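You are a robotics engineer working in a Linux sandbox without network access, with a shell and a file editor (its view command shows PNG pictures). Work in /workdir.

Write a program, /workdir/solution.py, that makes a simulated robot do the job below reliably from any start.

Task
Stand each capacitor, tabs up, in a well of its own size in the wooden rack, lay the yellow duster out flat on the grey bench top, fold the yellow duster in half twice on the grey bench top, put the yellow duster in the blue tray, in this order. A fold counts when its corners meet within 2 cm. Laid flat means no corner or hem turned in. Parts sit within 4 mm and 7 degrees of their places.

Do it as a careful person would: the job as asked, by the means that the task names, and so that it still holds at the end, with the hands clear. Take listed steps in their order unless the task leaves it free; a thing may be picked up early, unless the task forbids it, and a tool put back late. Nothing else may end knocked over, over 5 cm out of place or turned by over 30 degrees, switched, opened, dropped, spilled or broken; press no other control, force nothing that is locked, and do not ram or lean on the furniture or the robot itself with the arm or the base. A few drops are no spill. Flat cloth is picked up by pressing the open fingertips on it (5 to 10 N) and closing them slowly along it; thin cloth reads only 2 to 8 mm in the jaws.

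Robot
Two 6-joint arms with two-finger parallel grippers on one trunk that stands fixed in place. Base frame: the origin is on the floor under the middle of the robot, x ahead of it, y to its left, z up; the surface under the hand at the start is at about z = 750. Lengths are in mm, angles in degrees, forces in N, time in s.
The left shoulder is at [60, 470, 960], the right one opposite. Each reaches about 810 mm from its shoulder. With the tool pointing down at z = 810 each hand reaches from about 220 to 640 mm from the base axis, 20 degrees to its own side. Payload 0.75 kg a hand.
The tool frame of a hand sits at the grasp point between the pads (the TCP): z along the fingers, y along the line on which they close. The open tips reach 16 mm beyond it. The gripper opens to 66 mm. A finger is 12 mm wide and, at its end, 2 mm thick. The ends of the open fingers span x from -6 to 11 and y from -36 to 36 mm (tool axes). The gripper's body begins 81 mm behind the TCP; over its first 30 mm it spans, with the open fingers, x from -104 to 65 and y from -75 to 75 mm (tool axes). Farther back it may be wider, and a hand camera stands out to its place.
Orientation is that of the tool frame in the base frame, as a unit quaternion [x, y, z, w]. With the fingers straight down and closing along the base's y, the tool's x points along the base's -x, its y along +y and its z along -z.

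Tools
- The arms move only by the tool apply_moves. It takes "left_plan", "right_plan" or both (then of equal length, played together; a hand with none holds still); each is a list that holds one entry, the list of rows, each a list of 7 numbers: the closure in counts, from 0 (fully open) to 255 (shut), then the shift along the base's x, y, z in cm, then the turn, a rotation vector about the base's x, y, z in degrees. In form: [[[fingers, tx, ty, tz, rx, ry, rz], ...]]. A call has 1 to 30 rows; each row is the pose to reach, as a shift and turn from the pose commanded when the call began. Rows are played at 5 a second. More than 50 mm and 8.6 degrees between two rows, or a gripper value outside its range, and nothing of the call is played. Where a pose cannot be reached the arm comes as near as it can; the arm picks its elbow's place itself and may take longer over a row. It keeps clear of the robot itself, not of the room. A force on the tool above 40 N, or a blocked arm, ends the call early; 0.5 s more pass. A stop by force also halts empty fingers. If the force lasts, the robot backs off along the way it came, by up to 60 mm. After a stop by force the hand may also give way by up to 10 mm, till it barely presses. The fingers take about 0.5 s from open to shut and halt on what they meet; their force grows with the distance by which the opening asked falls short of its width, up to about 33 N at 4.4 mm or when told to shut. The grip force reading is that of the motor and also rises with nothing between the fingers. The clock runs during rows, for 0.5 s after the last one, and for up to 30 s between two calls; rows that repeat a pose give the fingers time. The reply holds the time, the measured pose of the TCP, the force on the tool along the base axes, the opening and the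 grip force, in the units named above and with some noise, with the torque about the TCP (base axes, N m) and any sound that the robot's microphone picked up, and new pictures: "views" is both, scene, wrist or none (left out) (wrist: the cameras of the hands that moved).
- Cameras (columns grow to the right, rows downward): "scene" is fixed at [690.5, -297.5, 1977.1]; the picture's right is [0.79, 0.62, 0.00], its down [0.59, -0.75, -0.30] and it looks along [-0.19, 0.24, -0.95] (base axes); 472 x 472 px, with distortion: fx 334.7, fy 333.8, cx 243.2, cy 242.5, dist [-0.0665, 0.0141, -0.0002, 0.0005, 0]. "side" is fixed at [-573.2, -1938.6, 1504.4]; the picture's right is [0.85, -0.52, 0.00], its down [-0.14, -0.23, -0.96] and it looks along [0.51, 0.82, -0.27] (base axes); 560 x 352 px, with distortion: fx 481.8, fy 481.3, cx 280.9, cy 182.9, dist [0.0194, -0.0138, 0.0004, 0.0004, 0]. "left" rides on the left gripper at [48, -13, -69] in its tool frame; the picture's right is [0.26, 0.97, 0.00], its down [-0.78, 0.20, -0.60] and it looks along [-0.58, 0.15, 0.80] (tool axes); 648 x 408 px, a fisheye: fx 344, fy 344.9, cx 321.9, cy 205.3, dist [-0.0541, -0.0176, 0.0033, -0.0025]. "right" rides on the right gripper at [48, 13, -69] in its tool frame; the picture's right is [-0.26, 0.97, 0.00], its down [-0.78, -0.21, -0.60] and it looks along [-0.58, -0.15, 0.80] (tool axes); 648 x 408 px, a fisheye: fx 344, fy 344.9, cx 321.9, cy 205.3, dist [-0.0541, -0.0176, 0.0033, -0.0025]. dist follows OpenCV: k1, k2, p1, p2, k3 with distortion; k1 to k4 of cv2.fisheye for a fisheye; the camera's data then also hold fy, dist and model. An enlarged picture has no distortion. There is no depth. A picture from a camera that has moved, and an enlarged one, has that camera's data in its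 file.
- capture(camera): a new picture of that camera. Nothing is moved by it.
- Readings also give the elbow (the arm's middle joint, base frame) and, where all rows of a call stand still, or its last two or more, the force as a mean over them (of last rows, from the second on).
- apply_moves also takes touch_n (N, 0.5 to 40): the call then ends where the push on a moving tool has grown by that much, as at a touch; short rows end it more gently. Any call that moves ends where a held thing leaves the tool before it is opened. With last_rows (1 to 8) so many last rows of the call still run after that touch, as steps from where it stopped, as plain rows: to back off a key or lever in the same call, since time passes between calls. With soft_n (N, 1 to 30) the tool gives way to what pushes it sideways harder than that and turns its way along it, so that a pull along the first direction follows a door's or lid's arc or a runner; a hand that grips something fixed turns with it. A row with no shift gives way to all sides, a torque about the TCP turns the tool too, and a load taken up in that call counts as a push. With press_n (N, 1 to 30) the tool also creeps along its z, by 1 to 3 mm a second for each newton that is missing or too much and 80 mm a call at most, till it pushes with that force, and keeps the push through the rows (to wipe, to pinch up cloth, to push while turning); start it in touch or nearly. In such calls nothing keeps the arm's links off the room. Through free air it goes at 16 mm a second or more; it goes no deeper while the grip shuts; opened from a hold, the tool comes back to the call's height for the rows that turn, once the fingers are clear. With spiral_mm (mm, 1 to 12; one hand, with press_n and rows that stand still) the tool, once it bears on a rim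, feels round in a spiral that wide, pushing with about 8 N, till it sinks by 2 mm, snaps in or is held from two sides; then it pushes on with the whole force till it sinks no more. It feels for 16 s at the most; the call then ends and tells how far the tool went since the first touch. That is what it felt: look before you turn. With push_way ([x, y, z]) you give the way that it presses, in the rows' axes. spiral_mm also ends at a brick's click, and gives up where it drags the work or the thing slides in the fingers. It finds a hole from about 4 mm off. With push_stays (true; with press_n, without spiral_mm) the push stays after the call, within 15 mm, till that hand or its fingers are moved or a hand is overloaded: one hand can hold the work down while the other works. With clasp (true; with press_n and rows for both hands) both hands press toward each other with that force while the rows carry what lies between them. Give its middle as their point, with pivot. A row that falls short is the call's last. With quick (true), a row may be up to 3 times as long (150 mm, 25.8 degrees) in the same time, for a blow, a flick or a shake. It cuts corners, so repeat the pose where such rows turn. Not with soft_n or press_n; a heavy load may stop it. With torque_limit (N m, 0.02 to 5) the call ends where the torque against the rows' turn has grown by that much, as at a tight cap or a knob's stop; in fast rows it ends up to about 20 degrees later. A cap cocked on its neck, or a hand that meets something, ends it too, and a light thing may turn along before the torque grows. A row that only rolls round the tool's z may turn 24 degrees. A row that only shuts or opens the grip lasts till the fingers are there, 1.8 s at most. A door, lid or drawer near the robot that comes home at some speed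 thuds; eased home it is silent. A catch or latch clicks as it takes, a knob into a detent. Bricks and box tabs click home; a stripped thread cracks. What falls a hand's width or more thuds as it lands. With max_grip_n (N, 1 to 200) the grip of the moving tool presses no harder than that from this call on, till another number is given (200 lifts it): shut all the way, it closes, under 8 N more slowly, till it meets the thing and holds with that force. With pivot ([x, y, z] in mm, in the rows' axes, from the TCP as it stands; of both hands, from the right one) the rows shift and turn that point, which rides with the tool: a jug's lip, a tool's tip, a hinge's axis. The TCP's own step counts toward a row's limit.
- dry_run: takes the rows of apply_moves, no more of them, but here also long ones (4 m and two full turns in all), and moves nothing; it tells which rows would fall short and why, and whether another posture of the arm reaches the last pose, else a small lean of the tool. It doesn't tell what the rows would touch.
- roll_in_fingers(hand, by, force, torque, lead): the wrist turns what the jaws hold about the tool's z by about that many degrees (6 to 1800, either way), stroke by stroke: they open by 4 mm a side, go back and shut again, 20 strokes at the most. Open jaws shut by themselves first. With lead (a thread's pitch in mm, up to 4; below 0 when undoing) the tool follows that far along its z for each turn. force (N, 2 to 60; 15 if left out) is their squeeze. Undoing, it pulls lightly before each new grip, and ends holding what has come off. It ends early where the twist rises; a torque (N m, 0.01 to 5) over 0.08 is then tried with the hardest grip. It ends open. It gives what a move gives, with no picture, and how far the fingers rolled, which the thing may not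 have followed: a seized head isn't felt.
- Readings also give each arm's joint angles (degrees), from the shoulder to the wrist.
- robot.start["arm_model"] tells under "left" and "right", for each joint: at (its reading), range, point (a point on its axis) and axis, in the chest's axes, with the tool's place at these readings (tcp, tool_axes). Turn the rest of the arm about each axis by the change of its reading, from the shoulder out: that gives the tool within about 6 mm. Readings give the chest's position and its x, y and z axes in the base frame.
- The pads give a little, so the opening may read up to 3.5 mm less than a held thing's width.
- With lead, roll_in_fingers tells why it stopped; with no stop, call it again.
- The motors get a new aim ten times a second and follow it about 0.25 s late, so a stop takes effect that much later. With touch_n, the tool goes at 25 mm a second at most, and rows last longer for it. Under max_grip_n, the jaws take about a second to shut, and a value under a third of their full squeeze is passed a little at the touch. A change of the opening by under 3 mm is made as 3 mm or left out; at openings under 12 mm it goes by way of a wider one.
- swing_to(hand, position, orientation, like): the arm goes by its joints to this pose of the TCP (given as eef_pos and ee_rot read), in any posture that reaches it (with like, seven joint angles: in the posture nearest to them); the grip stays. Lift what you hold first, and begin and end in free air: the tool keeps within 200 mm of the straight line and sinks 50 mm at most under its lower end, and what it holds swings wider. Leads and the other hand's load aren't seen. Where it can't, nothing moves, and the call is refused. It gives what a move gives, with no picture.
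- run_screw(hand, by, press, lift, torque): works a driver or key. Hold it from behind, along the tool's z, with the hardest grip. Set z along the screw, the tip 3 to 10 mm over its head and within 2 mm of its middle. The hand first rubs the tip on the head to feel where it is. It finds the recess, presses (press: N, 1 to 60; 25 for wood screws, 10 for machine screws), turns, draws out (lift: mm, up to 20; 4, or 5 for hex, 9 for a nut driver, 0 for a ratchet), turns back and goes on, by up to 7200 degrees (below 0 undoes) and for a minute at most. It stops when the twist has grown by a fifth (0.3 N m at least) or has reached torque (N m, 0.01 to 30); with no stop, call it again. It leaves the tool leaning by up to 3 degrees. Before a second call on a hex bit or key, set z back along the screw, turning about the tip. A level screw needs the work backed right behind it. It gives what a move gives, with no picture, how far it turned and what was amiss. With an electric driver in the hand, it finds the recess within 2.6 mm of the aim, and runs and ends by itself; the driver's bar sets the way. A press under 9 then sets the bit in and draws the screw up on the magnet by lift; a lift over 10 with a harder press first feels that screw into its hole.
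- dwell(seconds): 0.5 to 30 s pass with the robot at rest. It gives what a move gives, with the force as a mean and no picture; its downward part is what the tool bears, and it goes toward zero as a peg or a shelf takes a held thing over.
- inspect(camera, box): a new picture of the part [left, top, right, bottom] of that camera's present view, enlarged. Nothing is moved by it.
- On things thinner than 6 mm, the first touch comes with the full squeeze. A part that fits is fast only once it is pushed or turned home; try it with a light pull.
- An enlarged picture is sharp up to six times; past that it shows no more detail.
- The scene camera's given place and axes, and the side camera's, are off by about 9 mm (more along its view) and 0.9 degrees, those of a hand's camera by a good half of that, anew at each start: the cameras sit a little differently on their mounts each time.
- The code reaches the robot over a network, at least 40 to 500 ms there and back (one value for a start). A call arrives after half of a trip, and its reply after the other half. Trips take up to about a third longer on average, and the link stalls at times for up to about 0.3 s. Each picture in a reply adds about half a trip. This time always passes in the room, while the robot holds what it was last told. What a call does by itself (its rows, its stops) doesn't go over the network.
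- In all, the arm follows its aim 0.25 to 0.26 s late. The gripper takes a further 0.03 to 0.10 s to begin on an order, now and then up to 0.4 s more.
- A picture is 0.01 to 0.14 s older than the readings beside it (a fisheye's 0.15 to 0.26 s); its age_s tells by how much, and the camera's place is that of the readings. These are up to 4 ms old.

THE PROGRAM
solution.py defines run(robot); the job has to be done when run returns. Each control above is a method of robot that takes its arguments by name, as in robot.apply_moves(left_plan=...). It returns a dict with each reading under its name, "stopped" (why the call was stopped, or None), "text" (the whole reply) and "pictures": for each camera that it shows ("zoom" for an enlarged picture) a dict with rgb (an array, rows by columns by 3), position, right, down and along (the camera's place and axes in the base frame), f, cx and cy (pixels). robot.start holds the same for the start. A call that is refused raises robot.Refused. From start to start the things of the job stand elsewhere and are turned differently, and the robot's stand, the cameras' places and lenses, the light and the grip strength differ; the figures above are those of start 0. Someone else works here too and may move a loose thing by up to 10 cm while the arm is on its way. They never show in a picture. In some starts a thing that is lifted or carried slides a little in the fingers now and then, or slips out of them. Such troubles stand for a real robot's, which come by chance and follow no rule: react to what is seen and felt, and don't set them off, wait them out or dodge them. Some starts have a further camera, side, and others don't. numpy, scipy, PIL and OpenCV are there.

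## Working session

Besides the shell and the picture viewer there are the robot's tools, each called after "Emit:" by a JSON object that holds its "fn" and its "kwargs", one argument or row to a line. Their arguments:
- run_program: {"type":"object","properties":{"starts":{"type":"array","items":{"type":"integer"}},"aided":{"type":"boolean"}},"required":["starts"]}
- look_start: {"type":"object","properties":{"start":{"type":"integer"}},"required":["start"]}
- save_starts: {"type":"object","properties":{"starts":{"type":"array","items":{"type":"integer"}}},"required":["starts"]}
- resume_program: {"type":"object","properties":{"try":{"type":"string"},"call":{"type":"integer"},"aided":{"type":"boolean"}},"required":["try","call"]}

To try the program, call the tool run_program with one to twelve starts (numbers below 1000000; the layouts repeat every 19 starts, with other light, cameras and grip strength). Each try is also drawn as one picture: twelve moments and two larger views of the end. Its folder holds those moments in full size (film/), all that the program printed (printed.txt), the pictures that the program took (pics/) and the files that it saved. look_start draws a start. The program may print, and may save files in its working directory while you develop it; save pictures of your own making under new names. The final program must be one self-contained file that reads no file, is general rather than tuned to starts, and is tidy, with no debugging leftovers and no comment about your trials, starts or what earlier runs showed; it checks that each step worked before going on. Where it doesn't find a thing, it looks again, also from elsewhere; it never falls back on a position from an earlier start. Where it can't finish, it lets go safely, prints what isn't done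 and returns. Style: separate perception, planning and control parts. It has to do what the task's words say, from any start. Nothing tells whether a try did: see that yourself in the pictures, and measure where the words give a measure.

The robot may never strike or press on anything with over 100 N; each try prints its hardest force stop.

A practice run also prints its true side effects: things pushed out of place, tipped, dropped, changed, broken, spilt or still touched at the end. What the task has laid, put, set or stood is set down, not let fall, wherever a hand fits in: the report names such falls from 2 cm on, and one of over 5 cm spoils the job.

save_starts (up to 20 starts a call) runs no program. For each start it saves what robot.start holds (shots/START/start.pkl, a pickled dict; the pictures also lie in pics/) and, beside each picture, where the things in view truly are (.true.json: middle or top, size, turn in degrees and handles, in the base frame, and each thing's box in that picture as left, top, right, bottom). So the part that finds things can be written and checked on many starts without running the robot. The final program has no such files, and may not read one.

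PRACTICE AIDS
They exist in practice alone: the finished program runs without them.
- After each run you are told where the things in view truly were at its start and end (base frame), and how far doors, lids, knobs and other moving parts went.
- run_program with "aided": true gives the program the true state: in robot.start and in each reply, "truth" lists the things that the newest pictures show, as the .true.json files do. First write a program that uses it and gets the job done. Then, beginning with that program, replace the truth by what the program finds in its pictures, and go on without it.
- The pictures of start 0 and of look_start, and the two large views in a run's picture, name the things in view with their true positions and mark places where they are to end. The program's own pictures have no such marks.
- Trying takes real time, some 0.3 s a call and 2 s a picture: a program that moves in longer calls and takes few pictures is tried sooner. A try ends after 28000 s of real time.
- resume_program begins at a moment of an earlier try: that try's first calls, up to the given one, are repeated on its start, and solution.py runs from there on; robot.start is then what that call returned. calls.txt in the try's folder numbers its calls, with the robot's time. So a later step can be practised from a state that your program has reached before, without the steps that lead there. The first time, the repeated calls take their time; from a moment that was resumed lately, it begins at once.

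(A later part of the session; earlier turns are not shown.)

```bash
cd /workdir && cat lg.sh; ls runs | tr '\n' ' '; for r in 066 068 069 070 071 072 073 074 075 076 077 078; do d=$(ls -d runs/${r}_*); echo "== $d"; grep -E "#|variant|gathered" $d/log.txt | cut -c1-170 | head -14; done
```

```text
#!/bin/bash
# lg.sh run : compact log
date; cut -c1-${2:-210} runs/$1/log.txt | sed 's/ gf [0-9.]* F \[[^]]*\]//g; s/ stopped None//; s/  */ /g'
002_start0 003_start0 003_start12 004_start0 005_start0 006_start3 007_start2 007_start5 008_start0 009_start0 010_start0 011_start0 011_start1 011_start4 011_start7 012_start0 012_start13 012_start16 012_start4 012_start7 012_start9 013_start11 013_start15 013_start2 013_start6 014_start13 015_start13 016_start13 017_start13 018_start13 019_start13 020_start13 021_start13 022_start13 023_start13 024_start13 025_start13 026_start13 027_start13 028_start13 029_start13 030_start13 031_start13 032_start13 033_start13 034_start13 035_start13 036_start13 037_start13 038_start13 039_start13 040_start13 041_start13 042_start13 043_start13 044_start13 045_start13 046_start13 047_start13 048_start13 049_start13 050_start13 051_start13 052_start13 053_start13 054_start13 055_start13 056_start13 057_start13 058_start13 059_start13 060_start13 061_start13 062_start13 063_start13 064_start13 065_start13 066_start13 067_start13 068_start13 069_start13 070_start13 071_start13 072_start13 073_start13 074_start13 075_start13 076_start13 077_start13 078_start13 079_start13 080_start13 081_start13 082_start13 083_start13 084_start13 085_start13 086_start13 087_start13 088_start13 089_start13 090_start13 091_start13 092_start13 093_start13 094_start13 095_start13 096_start13 097_start13 098_start13 099_start13 100_start13 101_start13 102_start13 103_start1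 103_start10 103_start14 103_start16 103_start3 103_start5 104_start10 105_start10 == runs/066_start13
   # carried x [4, 2, 9, -5] y [-14, 278, 289, -1] z [-185, -174, -161, -183] spread 304 2.4 2.2 top 
   # carried x [-178, -175, -164, -181] y [-15, 279, 290, -4] z [-11, -9, -10, -2] spread 305 2.4 2.2 top 
   # carried x [85, 89, -14, -19] y [-116, -12, 0, -10] z [-152, -145, -121, -113] spread 156 5.9 10.3 top 
   # carried x [87, 85, -11, -7] y [23, 133, 120, 112] z [-16, -5, -16, -16] spread 137 5.9 10.3 top 
   # folded2 x [389, 387, 291, 295] y [16, 127, 112, 104] z [751, 762, 751, 751] spread 137 30.0 30.2 top 
   # carried x [20, 23, -117, -115] y [197, 178, 112, 114] z [14, 19, -33, -34] spread 168 30.0 1.9 top 
   # tray x [476, 479, 339, 341] y [-133, -152, -217, -215] z [802, 808, 756, 755] spread 167 30.0 20.0 top 
== runs/068_start13
variant 0
   # hang1 x [0, -1, 1, -6] y [-27, 265, 275, -17] z [-181, -196, -165, -162] spread 302 2.4 2.4 top 
   # hang2 x [-3, -1, 10, -5] y [-3, 11, 11, -11] z [-130, -128, -127, -110] spread 32 3.0 3.5 top 
   # laid2 x [5, 1, 11, 1] y [123, 125, 132, 105] z [-18, -15, -15, -18] spread 29 3.0 3.5 top 
   # FOLD2 x [297, 293, 303, 293] y [116, 118, 125, 98] z [751, 754, 755, 751] spread 29 30.0 30.5 top 
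== runs/069_start13
variant 1
   # hang1 x [6, 18, 23, -9] y [-15, 277, 285, -4] z [-184, -175, -164, -181] spread 301 2.4 2.4 top 
   # hang2 x [95, 114, 40, -5] y [-109, -4, 4, -1] z [-153, -147, -140, -110] spread 153 1.9 1.1 top 
   # laid2 x [72, 117, 29, -2] y [28, 145, 147, 110] z [-16, -16, -16, -16] spread 127 1.9 1.1 top 
   # FOLD2 x [358, 402, 311, 284] y [20, 137, 140, 100] z [751, 751, 751, 751] spread 129 30.0 30.2 top 
== runs/070_start13
variant 0
   # hang1 x [-2, -2, 12, -2] y [-21, 269, 287, 1] z [-184, -180, -148, -183] spread 310 2.4 2.4 top 
== runs/071_start13
variant 1
   # hang1 x [-10, 4, 0, -25] y [-35, 258, 257, -32] z [-168, -180, -182, -161] spread 294 2.4 2.4 top 
   # hang2 x [76, 85, -12, -10] y [-64, 13, 10, -9] z [-155, -153, -117, -129] spread 121 3.5 2.2 top 
   # laid2 x [76, 100, 6, 10] y [81, 154, 126, 125] z [-15, 5, -15, -15] spread 100 3.2 2.2 top 
   # FOLD2 x [373, 395, 304, 307] y [72, 145, 116, 116] z [751, 769, 751, 751] spread 97 30.2 30.2 top 
== runs/072_start13
variant 0
== runs/073_start13
variant 1
== runs/074_start13
variant 0
   # hang1 x [7, 1, 2, -3] y [-19, 273, 275, -16] z [-200, -195, -164, -166] spread 296 2.4 2.2 top 
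   # hang2 x [6, 13, -16, -2] y [19, 18, 41, -20] z [-135, -124, -110, -129] spread 65 3.8 4.9 top 
   # laid2 x [-21, 23, -8, 18] y [125, 126, 127, 94] z [4, -6, 14, -14] spread 53 3.8 4.9 top 
   # FOLD2 x [283, 326, 296, 321] y [115, 116, 117, 84] z [770, 759, 779, 751] spread 53 29.7 29.7 top 
== runs/075_start13
variant 1
   # hang1 x [-2, -9, -6, -9] y [-15, 274, 278, -14] z [-201, -194, -163, -166] spread 295 2.4 2.4 top 
   # hang2 x [12, 11, -15, -3] y [8, 8, 31, -27] z [-136, -126, -116, -128] spread 60 5.4 6.5 top 
   # laid2 x [32, 25, -10, 1] y [129, 131, 129, 118] z [-14, -13, -14, -17] spread 42 5.4 6.5 top 
   # FOLD2 x [337, 330, 295, 306] y [121, 123, 121, 109] z [754, 756, 754, 751] spread 42 30.5 30.5 top 
== runs/076_start13
variant 2
   # hang1 x [8, 15, 17, -1] y [-20, 271, 269, -21] z [-199, -194, -164, -163] spread 294 1.9 2.2 top 
   # hang2 x [-13, -7, -3, 7] y [5, 2, 23, -20] z [-131, -128, -114, -130] spread 47 3.5 7.3 top 
   # laid2 x [-23, -18, 2, 8] y [124, 128, 128, 122] z [-13, -13, -3, -15] spread 31 3.5 7.3 top 
   # FOLD2 x [272, 277, 298, 304] y [116, 120, 121, 114] z [752, 752, 762, 751] spread 32 30.5 30.2 top 
== runs/077_start13
variant 0
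   # hang1 x [-1, -1, 0, -7] y [-31, 262, 274, -18] z [-181, -198, -165, -165] spread 305 2.4 2.4 top 
== runs/078_start13
variant 1
   # hang1 x [-5, -2, -4, -10] y [-16, 273, 277, -15] z [-183, -178, -181, -182] spread 293 2.4 2.4 top 
   # hang2 x [-10, -9, -19, -11] y [-7, 12, 13, -15] z [-133, -125, -117, -129] spread 31 5.4 4.6 top 
   # laid2 x [-4, -8, -14, -5] y [129, 130, 128, 121] z [-16, -15, -12, -17] spread 12 5.4 4.6 top 
   # FOLD2 x [290, 286, 280, 289] y [120, 121, 119, 112] z [752, 753, 756, 751] spread 12 30.5 30.5 top 
```

```bash
cd /workdir && for r in 068 074 075 076 078 098; do echo "=== $r"; ./lg.sh ${r}_start13 230 | tail -n +2 | head -30; done; cat dev_m4.py | head -60
```

```text
=== 068
variant 0
 look_at_duster call 408 t 675.8 area 117.7 frame [398, 301] [656, -132]/0.93/2 [268, 175]/0.92/1 [258, -117]/0.91/1 [661, 163]/0.88/1 truth [[657, -131, 751], [663, 165, 752], [269, 175, 751], [262, -117, 760]]
 first_fold_touches call 408 t 675.8 ['left [465, 160] yaw -92 lean 12', 'right [457, -109] yaw 88 lean 12']
 drift [ 0. 0. 0.] cost 0.002
 drift [ 0. 0. 0.] cost 0.002
 aim call 411 t 681.8 ['left [453, 160] yaw -92 lean 12', 'right [445, -109] yaw 88 lean 12']
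 mat low l drift [0, 0] along -0.2 fwd 1.0 z 754.8 roll 0.0 | r drift [-1, -1] along 1.7 fwd -0.4 z 754.4 roll 0.0
 mat pressed l drift [0, 0] along -0.5 fwd -0.6 z 752.4 roll 0.1 | r drift [-1, -2] along 1.0 fwd -1.9 z 751.2 roll -0.2
 slide F 7 [(2.4, [451.6, 156.5, 753.2]), (2.4, [444.4, -107.9, 751.9])] 
 slide F 2 [(2.4, [451.6, 156.1, 753.5]), (2.4, [444.6, -107.6, 752.2])] 
 slide F -1 [(2.4, [452.4, 154.2, 755.4]), (2.4, [446.8, -104.9, 755.0])] 
 # hang1 x [0, -1, 1, -6] y [-27, 265, 275, -17] z [-181, -196, -165, -162] spread 302 2.4 2.4 top 
 look_at_duster call 429 t 710.0 area 58.2 frame [198, 309] [490, -129]/0.69/3 [292, -140]/0.53/2 [468, 164]/0.26/1 truth [[298, -139, 761], [275, 151, 753], [292, 163, 754], [296, -133, 759]]
FOLD1 top shorter by [-2, 17] lateral [6, 12]
STATE folded call 429 t 710.0 real 71
 drift [ 5. 1. 0.] cost 0.027
 drift [ 0. 0. 0.] cost 0.002
 aim call 432 t 715.2 ['left [460, 19] yaw 4 lean 12', 'right [285, 6] yaw 4 lean 19']
 mat low l drift [7, 0] along 2.0 fwd -1.9 z 755.8 roll 0.3 | r drift [1, 1] along -3.7 fwd -1.0 z 754.2 roll -0.4
 mat pressed l drift [5, 0] along 1.0 fwd -2.7 z 753.3 roll -0.3 | r drift [0, 1] along -4.4 fwd -3.7 z 750.1 roll -0.0
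 slide F [9, 7] [(6.8, [460.2, 16.0, 754.1]), (4.1, [285.4, 3.8, 751.3])] 
 slide F 2 [(3.0, [461.5, 15.4, 754.3]), (3.8, [286.1, 4.0, 751.6])] 
 slide F -1 [(3.0, [465.7, 15.3, 758.2]), (3.5, [290.4, 4.8, 756.3])] 
 # hang2 x [-3, -1, 10, -5] y [-3, 11, 11, -11] z [-130, -128, -127, -110] spread 32 3.0 3.5 top 
 # laid2 x [5, 1, 11, 1] y [123, 125, 132, 105] z [-18, -15, -15, -18] spread 29 3.0 3.5 top 
 # FOLD2 x [297, 293, 303, 293] y [116, 118, 125, 98] z [751, 754, 755, 751] spread 29 30.0 30.5 top 
 look_at_duster call 454 t 748.1 area 30.1 frame [204, 154] [293, 124]/0.82/5 [285, -27]/0.38/2 truth [[297, 116, 751], [293, 118, 754], [303, 125, 755], [293, 98, 751]]
STATE folded2 call 454 t 748.1 real 208
=== 074
variant 0
 look_at_duster call 408 t 675.8 area 117.7 frame [398, 301] [656, -132]/0.93/2 [268, 175]/0.92/1 [258, -117]/0.91/1 [661, 163]/0.88/1 truth [[657, -131, 751], [663, 165, 752], [269, 175, 751], [262, -117, 760]]
 drift [ 0. 0. 0.] cost 0.002
 drift [ 0. 0. 0.] cost 0.002
 aim call 411 t 681.6 ['left [454, 160] yaw -92 lean 12', 'right [446, -109] yaw 88 lean 12']
 mat pressed l drift [0, 0] along -1.1 fwd -1.5 z 752.3 roll 0.3 | r drift [-1, -2] along 1.2 fwd -3.4 z 751.1 roll -0.5
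 slide F 12 [(15.1, [452.8, 157.9, 753.6]), (15.1, [445.5, -110.3, 752.4])] stopped in row 4 (right hand): the held thing left the tool; the commanded pose is now the measured one
 slide F 12 [(2.4, [452.6, 158.2, 753.5]), (2.2, [445.0, -110.9, 752.0])] 
 gather [[-17, 0], [-19, 1], [21, 2], [19, -1]]
 slide F 2 [(2.4, [452.7, 157.7, 753.6]), (2.2, [445.0, -107.6, 752.2])] 
 slide F -1 [(2.4, [453.7, 156.0, 754.8]), (2.2, [448.1, -102.2, 756.4])] 
 # hang1 x [7, 1, 2, -3] y [-19, 273, 275, -16] z [-200, -195, -164, -166] spread 296 2.4 2.2 top 
 L[267, 156, 955] 2.4 R[267, -103, 953] 2.2
 look_at_duster call 432 t 713.0 area 54.5 frame [185, 299] [292, 173]/0.94/2 [294, -127]/0.90/2 [476, -122]/0.61/2 [474, 174]/0.48/1 truth [[332, -126, 751], [327, 169, 752], [292, 170, 754], [298, -123, 763]]
FOLD1 top shorter by [-34, -35] lateral [3, 1]
STATE folded call 432 t 713.0 real 63
 drift [ 1. 0. 0.] cost 0.003
 drift [ 1. 0. 0.] cost 0.007
 aim call 435 t 718.2 ['left [457, 26] yaw 1 lean 9', 'right [298, 23] yaw 1 lean 22']
 mat pressed l drift [1, 0] along -0.2 fwd -5.4 z 753.3 roll -0.6 | r drift [0, -1] along -1.0 fwd -2.9 z 751.3 roll 0.4
 slide F [11, 9] [(3.8, [454.6, 26.3, 753.9]), (7.0, [297.1, 20.2, 752.8])] 
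 gather [[-3, 19], [-3, -20], [-4, -22], [-1, 21]]
 slide F 2 [(3.8, [456.4, 25.4, 754.0]), (6.2, [298.7, 21.5, 753.3])] 
 slide F -1 [(3.8, [461.2, 23.7, 758.6]), (6.2, [302.7, 22.1, 755.2])] 
 # hang2 x [6, 13, -16, -2] y [19, 18, 41, -20] z [-135, -124, -110, -129] spread 65 3.8 4.9 top 
 L[455, 144, 906] 3.8 R[301, 142, 902] 4.9
 # laid2 x [-21, 23, -8, 18] y [125, 126, 127, 94] z [4, -6, 14, -14] spread 53 3.8 4.9 top 
 # FOLD2 x [283, 326, 296, 321] y [115, 116, 117, 84] z [770, 759, 779, 751] spread 53 29.7 29.7 top 
 look_at_duster call 457 t 753.0 area 28.7 frame [203, 153] [289, -28]/0.91/1 [474, -28]/0.64/2 truth [[283, 115, 770], [326, 116, 759], [296, 117, 779], [321, 84, 751]]
STATE folded2 call 457 t 753.0 real 189
=== 075
variant 1
 look_at_duster call 408 t 675.8 area 117.7 frame [398, 301] [656, -132]/0.93/2 [268, 175]/0.92/1 [258, -117]/0.91/1 [661, 163]/0.88/1 truth [[657, -131, 751], [663, 165, 752], [269, 175, 751], [262, -117, 760]]
 drift [ 0. 0. 0.] cost 0.002
 drift [ 0. 0. 0.] cost 0.002
 aim call 411 t 681.8 ['left [454, 160] yaw -92 lean 12', 'right [446, -109] yaw 88 lean 12']
 mat pressed l drift [0, 0] along -0.5 fwd -0.8 z 752.4 roll 0.2 | r drift [0, -1] along 1.8 fwd -4.3 z 751.2 roll -0.3
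 slide F 8 [(2.4, [451.9, 157.1, 753.5]), (2.4, [445.2, -110.2, 751.8])] 
 gather [[-18, 1], [-18, 0], [21, 2], [21, -2]]
 slide F 2 [(2.4, [452.1, 156.7, 753.6]), (2.4, [446.1, -108.3, 752.1])] 
 slide F -1 [(2.4, [453.7, 153.7, 755.8]), (2.4, [447.3, -104.7, 754.2])] 
 # hang1 x [-2, -9, -6, -9] y [-15, 274, 278, -14] z [-201, -194, -163, -166] spread 295 2.4 2.4 top 
 L[268, 157, 956] 2.4 R[270, -103, 953] 2.4
 look_at_duster call 429 t 712.7 area 53.8 frame [183, 299] [292, 172]/0.95/1 [295, -127]/0.88/2 [476, -122]/0.55/2 [472, 174]/0.37/2 truth [[335, -125, 751], [328, 170, 752], [293, 170, 751], [300, -124, 763]]
FOLD1 top shorter by [-35, -35] lateral [1, 0]
STATE folded call 429 t 712.7 real 56
 drift [ 7. 1. 0.] cost 0.033
 drift [ 1. 0. 0.] cost 0.010
 aim call 432 t 718.0 ['left [461, 29] yaw 2 lean 9', 'right [299, 23] yaw 2 lean 22']
 mat pressed l drift [3, 0] along 0.8 fwd 0.4 z 753.1 roll -0.5 | r drift [0, 0] along -2.8 fwd -2.8 z 751.2 roll 0.3
 slide F [11, 9] [(5.4, [460.7, 29.6, 753.8]), (7.3, [299.0, 19.6, 752.7])] 
 gather [[-2, 18], [-2, -19], [-4, -23], [0, 19]]
 slide F 2 [(5.4, [461.9, 29.1, 753.9]), (7.0, [300.2, 20.3, 753.4])] 
 slide F -1 [(5.4, [466.6, 27.4, 758.7]), (7.0, [304.4, 24.6, 758.0])] 
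 # hang2 x [12, 11, -15, -3] y [8, 8, 31, -27] z [-136, -126, -116, -128] spread 60 5.4 6.5 top 
 L[464, 146, 906] 5.4 R[306, 142, 903] 6.5
 # laid2 x [32, 25, -10, 1] y [129, 131, 129, 118] z [-14, -13, -14, -17] spread 42 5.4 6.5 top 
 # FOLD2 x [337, 330, 295, 306] y [121, 123, 121, 109] z [754, 756, 754, 751] spread 42 30.5 30.5 top 
 look_at_duster call 454 t 751.9 area 27.5 frame [191, 153] [291, -28]/0.90/2 [295, 125]/0.83/4 [477, -20]/0.65/2 truth [[337, 121, 754], [330, 123, 756], [295, 121, 754], [306, 109, 751]]
STATE folded2 call 454 t 751.9 real 135
=== 076
variant 2
 look_at_duster call 408 t 675.8 area 117.7 frame [398, 301] [656, -132]/0.93/2 [268, 175]/0.92/1 [258, -117]/0.91/1 [661, 163]/0.88/1 truth [[657, -131, 751], [663, 165, 752], [269, 175, 751], [262, -117, 760]]
 drift [ 0. 0. 0.] cost 0.002
 drift [ 1. 1. 0.] cost 0.002
 aim call 411 t 681.6 ['left [454, 160] yaw -92 lean 12', 'right [447, -108] yaw 88 lean 12']
 mat pressed l drift [0, 0] along -0.9 fwd -1.4 z 752.3 roll 0.4 | r drift [-1, -2] along -0.0 fwd -1.7 z 751.3 roll -0.6
 slide F 12 [(16.2, [451.7, 157.5, 753.4]), (18.6, [446.2, -109.2, 752.1])] stopped in row 3 (left hand): the held thing left the tool; the commanded pose is now the measured one
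 slide F 12 [(1.9, [450.1, 157.7, 753.3]), (5.9, [446.5, -108.8, 751.9])] 
 gather [[-15, 1], [-18, 2], [19, -1], [27, -5]]
 slide F 2 [(1.9, [450.3, 157.0, 753.5]), (2.2, [446.6, -105.3, 752.3])] 
 slide F -1 [(1.9, [453.5, 153.2, 757.3]), (2.2, [449.3, -101.8, 755.5])] 
 # hang1 x [8, 15, 17, -1] y [-20, 271, 269, -21] z [-199, -194, -164, -163] spread 294 1.9 2.2 top 
 L[267, 155, 955] 1.9 R[268, -100, 953] 2.2
 look_at_duster call 432 t 713.7 area 55.1 frame [190, 299] [290, -130]/0.77/1 [281, 170]/0.59/1 [473, -124]/0.47/1 [457, 169]/0.34/2 truth [[308, -129, 751], [298, 167, 751], [293, 166, 757], [303, -127, 763]]
FOLD1 top shorter by [-5, -5] lateral [2, -1]
STATE folded call 432 t 713.7 real 51
 drift [ 8. 1. 0.] cost 0.052
 drift [ 0. 0. 0.] cost 0.001
 aim call 435 t 718.9 ['left [460, 25] yaw 2 lean 9', 'right [288, 19] yaw 2 lean 19']
 mat pressed l drift [4, 1] along 0.4 fwd -0.6 z 753.2 roll -0.6 | r drift [-2, 0] along -1.6 fwd -1.1 z 751.0 roll 0.2
 slide F [11, 9] [(22.7, [458.5, 26.2, 753.9]), (16.2, [289.7, 18.1, 752.8])] stopped in row 5 (left hand): the held thing left the tool; the commanded pose is now the measured one
 slide F [11, 9] [(3.5, [457.5, 25.2, 753.6]), (7.8, [289.3, 17.8, 752.4])] 
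 gather [[-6, 18], [-3, -21], [-2, -20], [-1, 16]]
 slide F 2 [(3.5, [459.5, 24.8, 754.1]), (7.8, [290.3, 18.5, 752.6])] 
 slide F -1 [(3.5, [464.7, 23.3, 758.7]), (7.6, [294.0, 19.6, 755.0])] 
 # hang2 x [-13, -7, -3, 7] y [5, 2, 23, -20] z [-131, -128, -114, -130] spread 47 3.5 7.3 top 
 L[460, 146, 906] 3.5 R[293, 142, 902] 7.3
 # laid2 x [-23, -18, 2, 8] y [124, 128, 128, 122] z [-13, -13, -3, -15] spread 31 3.5 7.3 top 
 # FOLD2 x [272, 277, 298, 304] y [116, 120, 121, 114] z [752, 752, 762, 751] spread 32 30.5 30.2 top 
 look_at_duster call 460 t 759.1 area 30.5 frame [213, 152] [282, -24]/0.55/2 [474, -22]/0.55/3 truth [[272, 116, 752], [277, 120, 752], [298, 121, 762], [304, 114, 751]]
=== 078
variant 1
 look_at_duster call 408 t 675.8 area 117.7 frame [398, 301] [656, -132]/0.93/2 [268, 175]/0.92/1 [258, -117]/0.91/1 [661, 163]/0.88/1 truth [[657, -131, 751], [663, 165, 752], [269, 175, 751], [262, -117, 760]]
 drift [ 0. 0. 0.] cost 0.002
 drift [ 0. 0. 0.] cost 0.002
 aim call 411 t 681.6 ['left [466, 160] yaw -92 lean 12', 'right [458, -109] yaw 88 lean 12']
 mat pressed l drift [0, 0] along -0.6 fwd -1.7 z 752.4 roll 0.3 | r drift [0, -2] along 1.8 fwd -2.4 z 751.2 roll -0.4
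 slide F 9 [(5.4, [464.1, 157.3, 753.5]), (2.4, [457.8, -109.9, 752.0])] 
 gather [[-19, -1], [-20, 0], [19, 0], [19, -3]]
 slide F 2 [(4.1, [465.0, 157.0, 753.6]), (2.4, [458.6, -108.2, 752.4])] 
 slide F -1 [(2.4, [465.7, 155.0, 755.7]), (2.4, [459.4, -105.6, 754.4])] 
 # hang1 x [-5, -2, -4, -10] y [-16, 273, 277, -15] z [-183, -178, -181, -182] spread 293 2.4 2.4 top 
 L[247, 157, 951] 2.4 R[249, -102, 949] 2.4
 look_at_duster call 429 t 716.9 area 58.5 frame [198, 299] [281, -122]/0.88/0 [477, 174]/0.88/1 [283, 174]/0.85/1 [477, -122]/0.84/1 truth [[288, -124, 752], [295, 173, 751], [285, 173, 751], [285, -121, 760]]
FOLD1 top shorter by [-3, -10] lateral [3, 0]
STATE folded call 429 t 716.9 real 128
 drift [ 10. 0. 0.] cost 0.061
 drift [ 2. 0. 0.] cost 0.003
 aim call 432 t 722.0 ['left [469, 27] yaw 1 lean 9', 'right [288, 25] yaw 1 lean 19']
 mat pressed l drift [5, 0] along -0.7 fwd -0.9 z 753.5 roll -0.7 | r drift [0, 0] along -3.2 fwd -0.6 z 751.3 roll 0.0
 slide F [11, 9] [(6.5, [467.0, 26.8, 753.8]), (6.8, [289.4, 23.1, 752.8])] 
 gather [[-1, 18], [-8, -23], [-3, -24], [-1, 20]]
 slide F 2 [(5.4, [467.1, 26.1, 753.8]), (6.2, [290.0, 23.9, 753.3])] 
 slide F -1 [(5.4, [470.7, 26.2, 755.7]), (5.9, [293.3, 26.0, 758.7])] 
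 # hang2 x [-10, -9, -19, -11] y [-7, 12, 13, -15] z [-133, -125, -117, -129] spread 31 5.4 4.6 top 
 L[470, 146, 905] 5.4 R[295, 143, 907] 4.6
 # laid2 x [-4, -8, -14, -5] y [129, 130, 128, 121] z [-16, -15, -12, -17] spread 12 5.4 4.6 top 
 # FOLD2 x [290, 286, 280, 289] y [120, 121, 119, 112] z [752, 753, 756, 751] spread 12 30.5 30.5 top 
 look_at_duster call 454 t 755.7 area 30.6 frame [209, 153] [279, -29]/0.89/2 [279, 121]/0.80/2 [481, -22]/0.75/1 truth [[290, 120, 752], [286, 121, 753], [280, 119, 756], [289, 112, 751]]
STATE folded2 call 454 t 755.7 real 316
=== 098
 follow_furniture call 428 t 715.8 ([451, -256], [624, 362])
 look_at_duster call 429 t 715.8 area 59.7 frame [200, 306] [475, -129]/0.80/2 [481, 165]/0.65/0 truth [[283, -129, 752], [285, 165, 754], [296, 176, 753], [280, -119, 761]] spread 305
 drift [ 1. 0. 0.] cost 0.006
 drift [ 0. 0. 0.] cost 0.010
 aim call 432 t 721.2 (True, ['left [451, 20] yaw 0 lean 9', 'right [291, 20] yaw 0 lean 22'])
 hem start [ 280.7 280.7 280.7]
 press 4 L[452, 20, 754] 60.5 R[295, 19, 765] 48.3 None
 press 4 L[455, 18, 754] 60.5 R[295, 19, 765] 48.3 None
 drag L[455, 18, 754] 60.5 R[295, 19, 765] 48.3 moved [[1, 0], [1, 1], [2, -1], [1, -1]]
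 hem drag [ 282.2 282.2 282.2]
 press 4 L[462, 16, 754] 60.5 R[296, 19, 765] 48.3 None
 drag L[462, 16, 754] 60.5 R[296, 19, 765] 48.3 moved [[7, -1], [8, 0], [8, -4], [8, -4]]
 hem drag [ 288.7 288.7 288.7]
 press 4 L[469, 16, 754] 60.5 R[296, 19, 765] 48.3 None
 drag L[469, 16, 754] 60.5 R[296, 19, 765] 48.3 moved [[14, -1], [15, 0], [15, -5], [15, -5]]
 hem drag [ 295.2 295.7 295.7]
 press 11 L[469, 16, 754] 60.5 R[296, 19, 765] 48.3 None
 press 11 L[471, 17, 754] 29.7 R[296, 20, 765] 48.3 stopped in row 4 (left hand): the held thing left the tool; the commanded pose is now the measured one
 press 11 L[472, 19, 754] 7.0 R[295, 19, 764] 48.3 None
 press 2 L[474, 19, 754] 1.9 R[295, 19, 764] 48.3 None
 press -1 L[481, 16, 765] 1.9 R[295, 19, 764] 48.3 None
 L L[481, 16, 765] 1.9 R[295, 19, 764] 48.3 moved [[31, -7], [39, 1], [33, -7], [37, -13]]
 hem L [ 303.2 303.7 304.2]
 press 9 L[482, 16, 767] 1.9 R[315, 18, 753] 47.8 None
 press 9 L[483, 16, 768] 1.9 R[314, 16, 752] 3.8 None
 press 2 L[483, 16, 768] 1.9 R[316, 17, 753] 3.5 None
 press -1 L[483, 16, 768] 1.9 R[318, 19, 755] 3.5 None
 # carry_duster x [299, 303, 316, 304] y [-110, 140, 146, -91] z [753, 753, 753, 760] spread 257 1.9 3.5 top 
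 R L[479, 21, 766] 1.9 R[316, 18, 762] 3.5 moved [[16, 19], [24, 28], [18, -25], [20, -30]]
 # carry_duster x [299, 294, 306, 303] y [118, 168, 168, 114] z [772, 780, 786, 792] spread 56 1.9 3.5 top 
def ticket():
    for i in range(100):
        try: os.close(os.open('/tmp/ticket_%d'%i,os.O_CREAT|os.O_EXCL)); return i
        except FileExistsError: pass
def zoom(a,tag=''):
    v=rig.look(a,carry(a.pose,TIP)+36*box_corners(np.array([2.,2]))+5*UP); save_view(v,f'z{SPY.before+len(SPY.log):04d}_{tag}.png')
def material(fp,ts,pts,tag):
    out=[]
    for t,p in zip(ts,pts):
        d=_drift(fp,*hand_view(rig,t.arm),p,80)
        low=carry(t.arm.pose,TIP+(5*np.clip(t.lean/10,-1,1),0,0)); e=low-p-(0 if d is None else d); f=heading(np.radians(t.yaw))
        roll=np.degrees(t.arm.pose[2,1])
        out.append(f"{t.arm.side[0]} drift {None if d is None else I(d[:2])} along {e@np.cross(UP,f):.1f} fwd {e@f:.1f} z {low[2]:.1f} roll {roll:.1f}")
    print('   mat',tag,' | '.join(out))
def pinch2(fp,ts,F,pics='',rows=6):
    pts=[t.point.copy() for t in ts]; aim(rig,ts,fp)
    rig.move({t.arm:[t.pose(15),t.pose(4)] for t in ts},speed=80,free=False)
    rig.press({t.arm:[t.pose()]*3 for t in ts},F); material(fp,ts,pts,'pressed')
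    for t in ts:
        if t.arm.side[0] in pics: zoom(t.arm,'a')
    c0=tc(True); ops=np.linspace([t.opening for t in ts],[0,0],rows+1)[1:]
    for _ in range(4):
        left=ops[ops.max(1)<max(t.arm.opening for t in ts)-2]; left=left if len(left) else ops[-1:]
        if not slide_along(rig,ts,[1]*len(left),F,left)['stopped']: break
    print('   gather',I((tc(True)-c0)[:,:2]))
    for f in (2,-1): slide_along(rig,ts,[1]*3,f)
    carry_duster(rig,{t.arm:[t.pose(12,1)] for t in ts},speed=30)
    for t in ts:
        if t.arm.side[0] in pics: zoom(t.arm,'d')

def routes(ts,travel,path,slack=0.):
    arms=[t.arm for t in ts]; between=ts[0].point-ts[1].point; along=square_to(travel,between)
    span=np.linalg.norm(carry(ts[0].pose(),TIP)-carry(ts[1].pose(),TIP))-slack
    half,swing=span/2*along,np.degrees(wrapped(bearing(along)-bearing(between)))
    backs=[-np.sign(heading(np.radians(t.yaw+90))@travel) for t in ts]
    return pair_routes(room,arms,[[np.r_[stop[:3]+way*half,t.yaw+swing,t.lean*stop[5],back*tilt] for t,way,back,tilt in zip(ts,(1,-1),backs,stop[3:5])] for stop in np.array(path,float)])
def fold1(fp,offset,lay,F=7,op=59.,depth=13,slack=0.,rows=6):
    right,left=fp.halving_points(fp.frame()[0][:3,0],(depth,depth)); yaw=degrees_of(left-right)
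    ts=pair_fitted(room,([Touch(L,left,yaw-180,12.,op),Touch(R,right,yaw,lean,op)] for lean in (12.,24.)),0)
    for t in ts: t.point=t.point+offset*fp.frame()[0][:3,0]
    pinch2(fp,ts,F,rows=rows)
    x,y=(L.tip[0]+R.tip[0])/2,lane(room)[1]+8
    rise=[(x,790),(x-10,860),(x-60,950),(H0,lay[0][1])]
    carry_duster(rig,routes(ts,AHEAD,[(x,y,z,0,0,1) for x,z in rise],slack),110); hs('hang1',R); print('   ',hands())
    carry_duster(rig,routes(ts,AHEAD,[(H0+x,y,z,tilt,tilt,1) for x,z,tilt in lay],slack),110)
    release(rig,*rig.arms); stand_back(rig); fp=look_at_duster(rig,room); c=tc()
    print('FOLD1 top shorter by',I(c[[3,2],0]-c[[0,1],0]),'lateral',I(c[[3,2],1]-c[[0,1],1]))
    return fp
def fold2(fp,depth,op,F,lay=SECOND_LAY,share=.5):
    far,near=fp.halving_points(fp.frame()[0][:3,1],(17,depth)); c=tc()
    near[1]=share*c[2:,1].mean()+(1-share)*c[:2,1].mean(); yaw=degrees_of(far-near)
    ts=pair_fitted(room,([Touch(L,far,yaw,3.,60.),Touch(R,near,yaw,lean,op)] for lean in (22.,26.,30.,34.)),0)
    pinch2(fp,ts,F,'r',8)
    (x,y,_),middle=(L.tip+R.tip)/2,lane(room)[1]
    path=[(x,middle+aside,*rest) for aside,*rest in lay]
    carry_duster(rig,routes(ts,RIGHT,[(x,y,790,0,0,1),(x,y+5,830,0,5,1),(x,y+30,915,0,15,1),*path[:3]],3),110); hs('hang2',R); print('   ',hands())
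    carry_duster(rig,routes(ts,RIGHT,path[2:],3),100); hs('laid2',R)
    release(rig,*rig.arms); stand_back(rig); hs('FOLD2')
```

```bash
cd /workdir && for r in 103_start5 103_start10 103_start14 103_start16; do echo "=== $r"; ./lg.sh $r 250 | grep -A22 first_fold_touches | tail -24; done
```

```text
=== 103_start5
 first_fold_touches call 382 t 794.4 ['left [455, 166] yaw -90 lean 12', 'right [455, -104] yaw 90 lean -15']
 drift [ 0. 0. 0.] cost 0.002
 drift [-1. -1. 0.] cost 0.005
 aim call 385 t 801.8 (True, ['left [455, 166] yaw -90 lean 12', 'right [454, -104] yaw 90 lean -15'])
 gathered L[460, 160, 760] 2.3 R[456, -106, 759] 2.6
 pinch_up call 391 t 816.0 L[455, 161, 767] 2.3 R[454, -108, 767] 2.6
 # fold_away x [257, 256, 254, 254] y [175, -115, -118, 179] z [769, 771, 774, 771] spread 297 2.3 2.6 top 
 # fold_away x [304, 307, 299, 297] y [180, -115, -114, 183] z [751, 751, 751, 751] spread 298 2.3 2.3 top 
STATE 04_fold_away call 397 t 830.3 real 1584
 follow_furniture call 399 t 835.4 ([389, -234], [634, 300])
 look_at_duster call 400 t 835.4 area 57.5 frame [194, 300] [297, 184]/0.94/2 [299, -115]/0.90/3 [486, 185]/0.76/3 [491, -116]/0.64/3 truth [[304, 180, 751], [307, -115, 751], [299, -114, 751], [297, 183, 751]] spread 298
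 lies_halved call 400 t 835.4 True
 second_fold_touches call 400 t 835.4 ['left [449, 36] yaw 0 lean 3', 'right [297, 34] yaw 0 lean 22']
 drift [ 2. 0. 0.] cost 0.015
 drift [-1. -1. 0.] cost 0.004
 aim call 403 t 841.6 (True, ['left [451, 36] yaw 0 lean 3', 'right [296, 34] yaw 0 lean 22'])
 gathered L[458, 32, 762] 3.9 R[302, 33, 767] 41.3
 aim_inside_edge call 413 t 859.6 ('right [313, 34] yaw 0 lean 22', 'right [348, 34] yaw 0 lean 22')
 gathered L[492, 35, 772] 3.9 R[357, 35, 757] 11.4
 pinch_up call 420 t 872.9 L[492, 35, 772] 3.9 R[353, 31, 763] 11.4
 # fold_rightward x [351, 351, 315, 323] y [167, 148, 136, 164] z [763, 758, 793, 794] spread 57 3.9 2.9 top 
 # fold_rightward x [349, 350, 305, 315] y [142, 139, 91, 116] z [753, 751, 762, 751] spread 68 3.9 2.9 top 
STATE 05_fold_rightward call 427 t 887.0 real 1743
=== 103_start10
 first_fold_touches call 345 t 593.5 ['left [436, 166] yaw -88 lean 12', 'right [444, -104] yaw 92 lean 12']
 drift [ 0. 0. 0.] cost 0.002
 drift [ 0. 0. 0.] cost 0.001
 aim call 348 t 599.2 (True, ['left [436, 166] yaw -88 lean 12', 'right [444, -104] yaw 92 lean 12'])
 gathered L[438, 162, 755] 2.6 R[448, -97, 759] 2.2
 pinch_up call 354 t 616.8 L[437, 162, 763] 2.6 R[444, -98, 767] 2.2
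 # fold_away x [259, 262, 248, 258] y [175, -110, -114, 179] z [769, 771, 769, 772] spread 293 2.6 2.2 top 
 # fold_away x [300, 294, 292, 297] y [185, -108, -113, 182] z [751, 751, 759, 752] spread 298 2.2 2.2 top 
STATE 03_fold_away call 360 t 629.8 real 1011
 follow_furniture call 362 t 634.5 ([400, -248], [541, 400])
 look_at_duster call 363 t 634.5 area 60.1 frame [202, 303] [291, -117]/0.93/3 [489, -114]/0.85/1 [493, 180]/0.82/1 [295, 183]/0.72/2 truth [[300, 185, 751], [294, -108, 751], [291, -112, 759], [296, 182, 752]] spread 297
 lies_halved call 363 t 634.5 True
 second_fold_touches call 363 t 634.5 ['left [453, 32] yaw -1 lean 6', 'right [292, 34] yaw -1 lean 22']
 drift [ 2. 1. 0.] cost 0.008
 drift [ 1. 0. 0.] cost 0.001
 aim call 366 t 639.7 (True, ['left [455, 33] yaw -1 lean 6', 'right [293, 34] yaw -1 lean 22'])
 gathered L[460, 29, 761] 3.7 R[297, 35, 766] 41.4
 aim_inside_edge call 374 t 653.3 ('right [310, 34] yaw -1 lean 22', 'right [342, 35] yaw -1 lean 22')
 gathered L[491, 31, 764] 3.7 R[346, 37, 758] 2.2
 pinch_up call 381 t 669.4 L[491, 30, 764] 3.7 R[346, 37, 767] 2.2
 # fold_rightward x [434, 412, 291, 340] y [168, 91, 148, 180] z [751, 751, 815, 780] spread 158 3.7 2.2 top 
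 # fold_rightward x [429, 419, 297, 375] y [151, 76, 74, 152] z [762, 751, 751, 751] spread 153 3.7 2.2 top 
STATE 04_fold_rightward call 388 t 681.0 real 1184
=== 103_start14
 first_fold_touches call 359 t 688.7 ['left [451, 168] yaw -88 lean 12', 'right [459, -100] yaw 92 lean 12']
 drift [ 0. 0. 0.] cost 0.003
 drift [ 0. -1. 0.] cost 0.002
 aim call 362 t 695.2 (True, ['left [451, 168] yaw -88 lean 12', 'right [459, -101] yaw 92 lean 12'])
 gathered L[453, 163, 756] 2.5 R[462, -95, 758] 2.5
 pinch_up call 368 t 708.6 L[450, 163, 767] 2.5 R[458, -98, 764] 2.5
 # fold_away x [245, 248, 250, 251] y [183, -110, -106, 181] z [771, 767, 766, 780] spread 293 2.5 2.5 top 
 # fold_away x [294, 294, 296, 298] y [184, -113, -112, 181] z [762, 753, 751, 754] spread 297 2.5 2.5 top 
STATE 03_fold_away call 374 t 723.1 real 1357
 follow_furniture call 376 t 728.2 ([451, -245], [546, 326])
 look_at_duster call 377 t 728.2 area 58.5 frame [201, 299] [290, 185]/0.94/2 [491, 181]/0.92/1 [294, -113]/0.87/1 [486, -113]/0.86/2 truth [[294, 184, 762], [294, -112, 753], [296, -112, 751], [298, 181, 754]] spread 296
 lies_halved call 377 t 728.2 True
 second_fold_touches call 377 t 728.2 ['left [447, 35] yaw -0 lean 3', 'right [291, 36] yaw -0 lean 22']
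 drift [ 3. 0. 0.] cost 0.004
 drift [ 1. 0. 0.] cost 0.003
 aim call 380 t 734.3 (True, ['left [450, 35] yaw -0 lean 3', 'right [292, 36] yaw -0 lean 22'])
 gathered L[452, 32, 762] 2.8 R[297, 33, 765] 41.5
 aim_inside_edge call 388 t 749.9 ('right [309, 36] yaw -0 lean 22', 'right [343, 35] yaw -0 lean 22')
 gathered L[490, 34, 771] 2.5 R[351, 37, 755] 8.8
 pinch_up call 395 t 761.8 L[490, 34, 771] 2.5 R[347, 30, 756] 8.8
 # fold_rightward x [315, 313, 398, 404] y [166, 143, 119, 185] z [785, 782, 751, 751] spread 105 2.8 2.5 top 
 # fold_rightward x [288, 301, 392, 408] y [94, 91, 111, 154] z [753, 751, 751, 761] spread 135 2.5 2.8 top 
STATE 04_fold_rightward call 402 t 775.7 real 1522
=== 103_start16
 first_fold_touches call 392 t 652.2 ['left [438, 176] yaw -88 lean 12', 'right [446, -93] yaw 92 lean 12']
 drift [ 0. -1. 0.] cost 0.002
 drift [-1. -3. 0.] cost 0.003
 aim call 395 t 658.0 (True, ['left [438, 175] yaw -88 lean 12', 'right [445, -96] yaw 92 lean 12'])
 gathered L[440, 169, 755] 2.2 R[447, -93, 755] 2.2
 pinch_up call 404 t 672.6 L[437, 171, 763] 2.2 R[447, -91, 767] 2.2
 # fold_away x [249, 268, 271, 271] y [186, -103, -103, 181] z [769, 774, 767, 771] spread 291 2.2 2.2 top 
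 # fold_away x [295, 299, 300, 298] y [189, -104, -107, 183] z [757, 751, 751, 751] spread 296 2.2 2.2 top 
STATE 03_fold_away call 410 t 685.3 real 1376
 follow_furniture call 412 t 690.1 ([403, -241], [512, 372])
 look_at_duster call 413 t 690.1 area 57.3 frame [198, 297] [292, 190]/0.93/2 [297, -106]/0.89/5 [488, -108]/0.85/2 [489, 188]/0.85/1 truth [[295, 188, 756], [298, -104, 751], [300, -107, 751], [298, 183, 751]] spread 295
 lies_halved call 413 t 690.1 True
 second_fold_touches call 413 t 690.1 ['left [446, 41] yaw -1 lean 3', 'right [292, 43] yaw -1 lean 22']
 drift [ 2. -1. 0.] cost 0.009
 drift [-1. -2. 0.] cost 0.003
 aim call 416 t 695.2 (True, ['left [448, 40] yaw -1 lean 3', 'right [291, 41] yaw -1 lean 22'])
 gathered L[451, 40, 756] 2.0 R[298, 41, 768] 41.3
 aim_inside_edge call 424 t 708.5 ('right [308, 41] yaw -1 lean 22', 'right [334, 40] yaw -1 lean 22')
 gathered L[486, 41, 761] 2.0 R[341, 43, 759] 2.7
 pinch_up call 431 t 724.6 L[486, 41, 761] 2.0 R[338, 39, 766] 2.7
 # fold_rightward x [307, 325, 454, 416] y [178, 155, 24, 176] z [783, 775, 751, 751] spread 215 2.0 2.7 top 
 # fold_rightward x [311, 333, 459, 424] y [135, 132, 5, 172] z [751, 756, 751, 752] spread 197 1.8 2.7 top 
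STATE 04_fold_rightward call 438 t 735.8 real 1542
```

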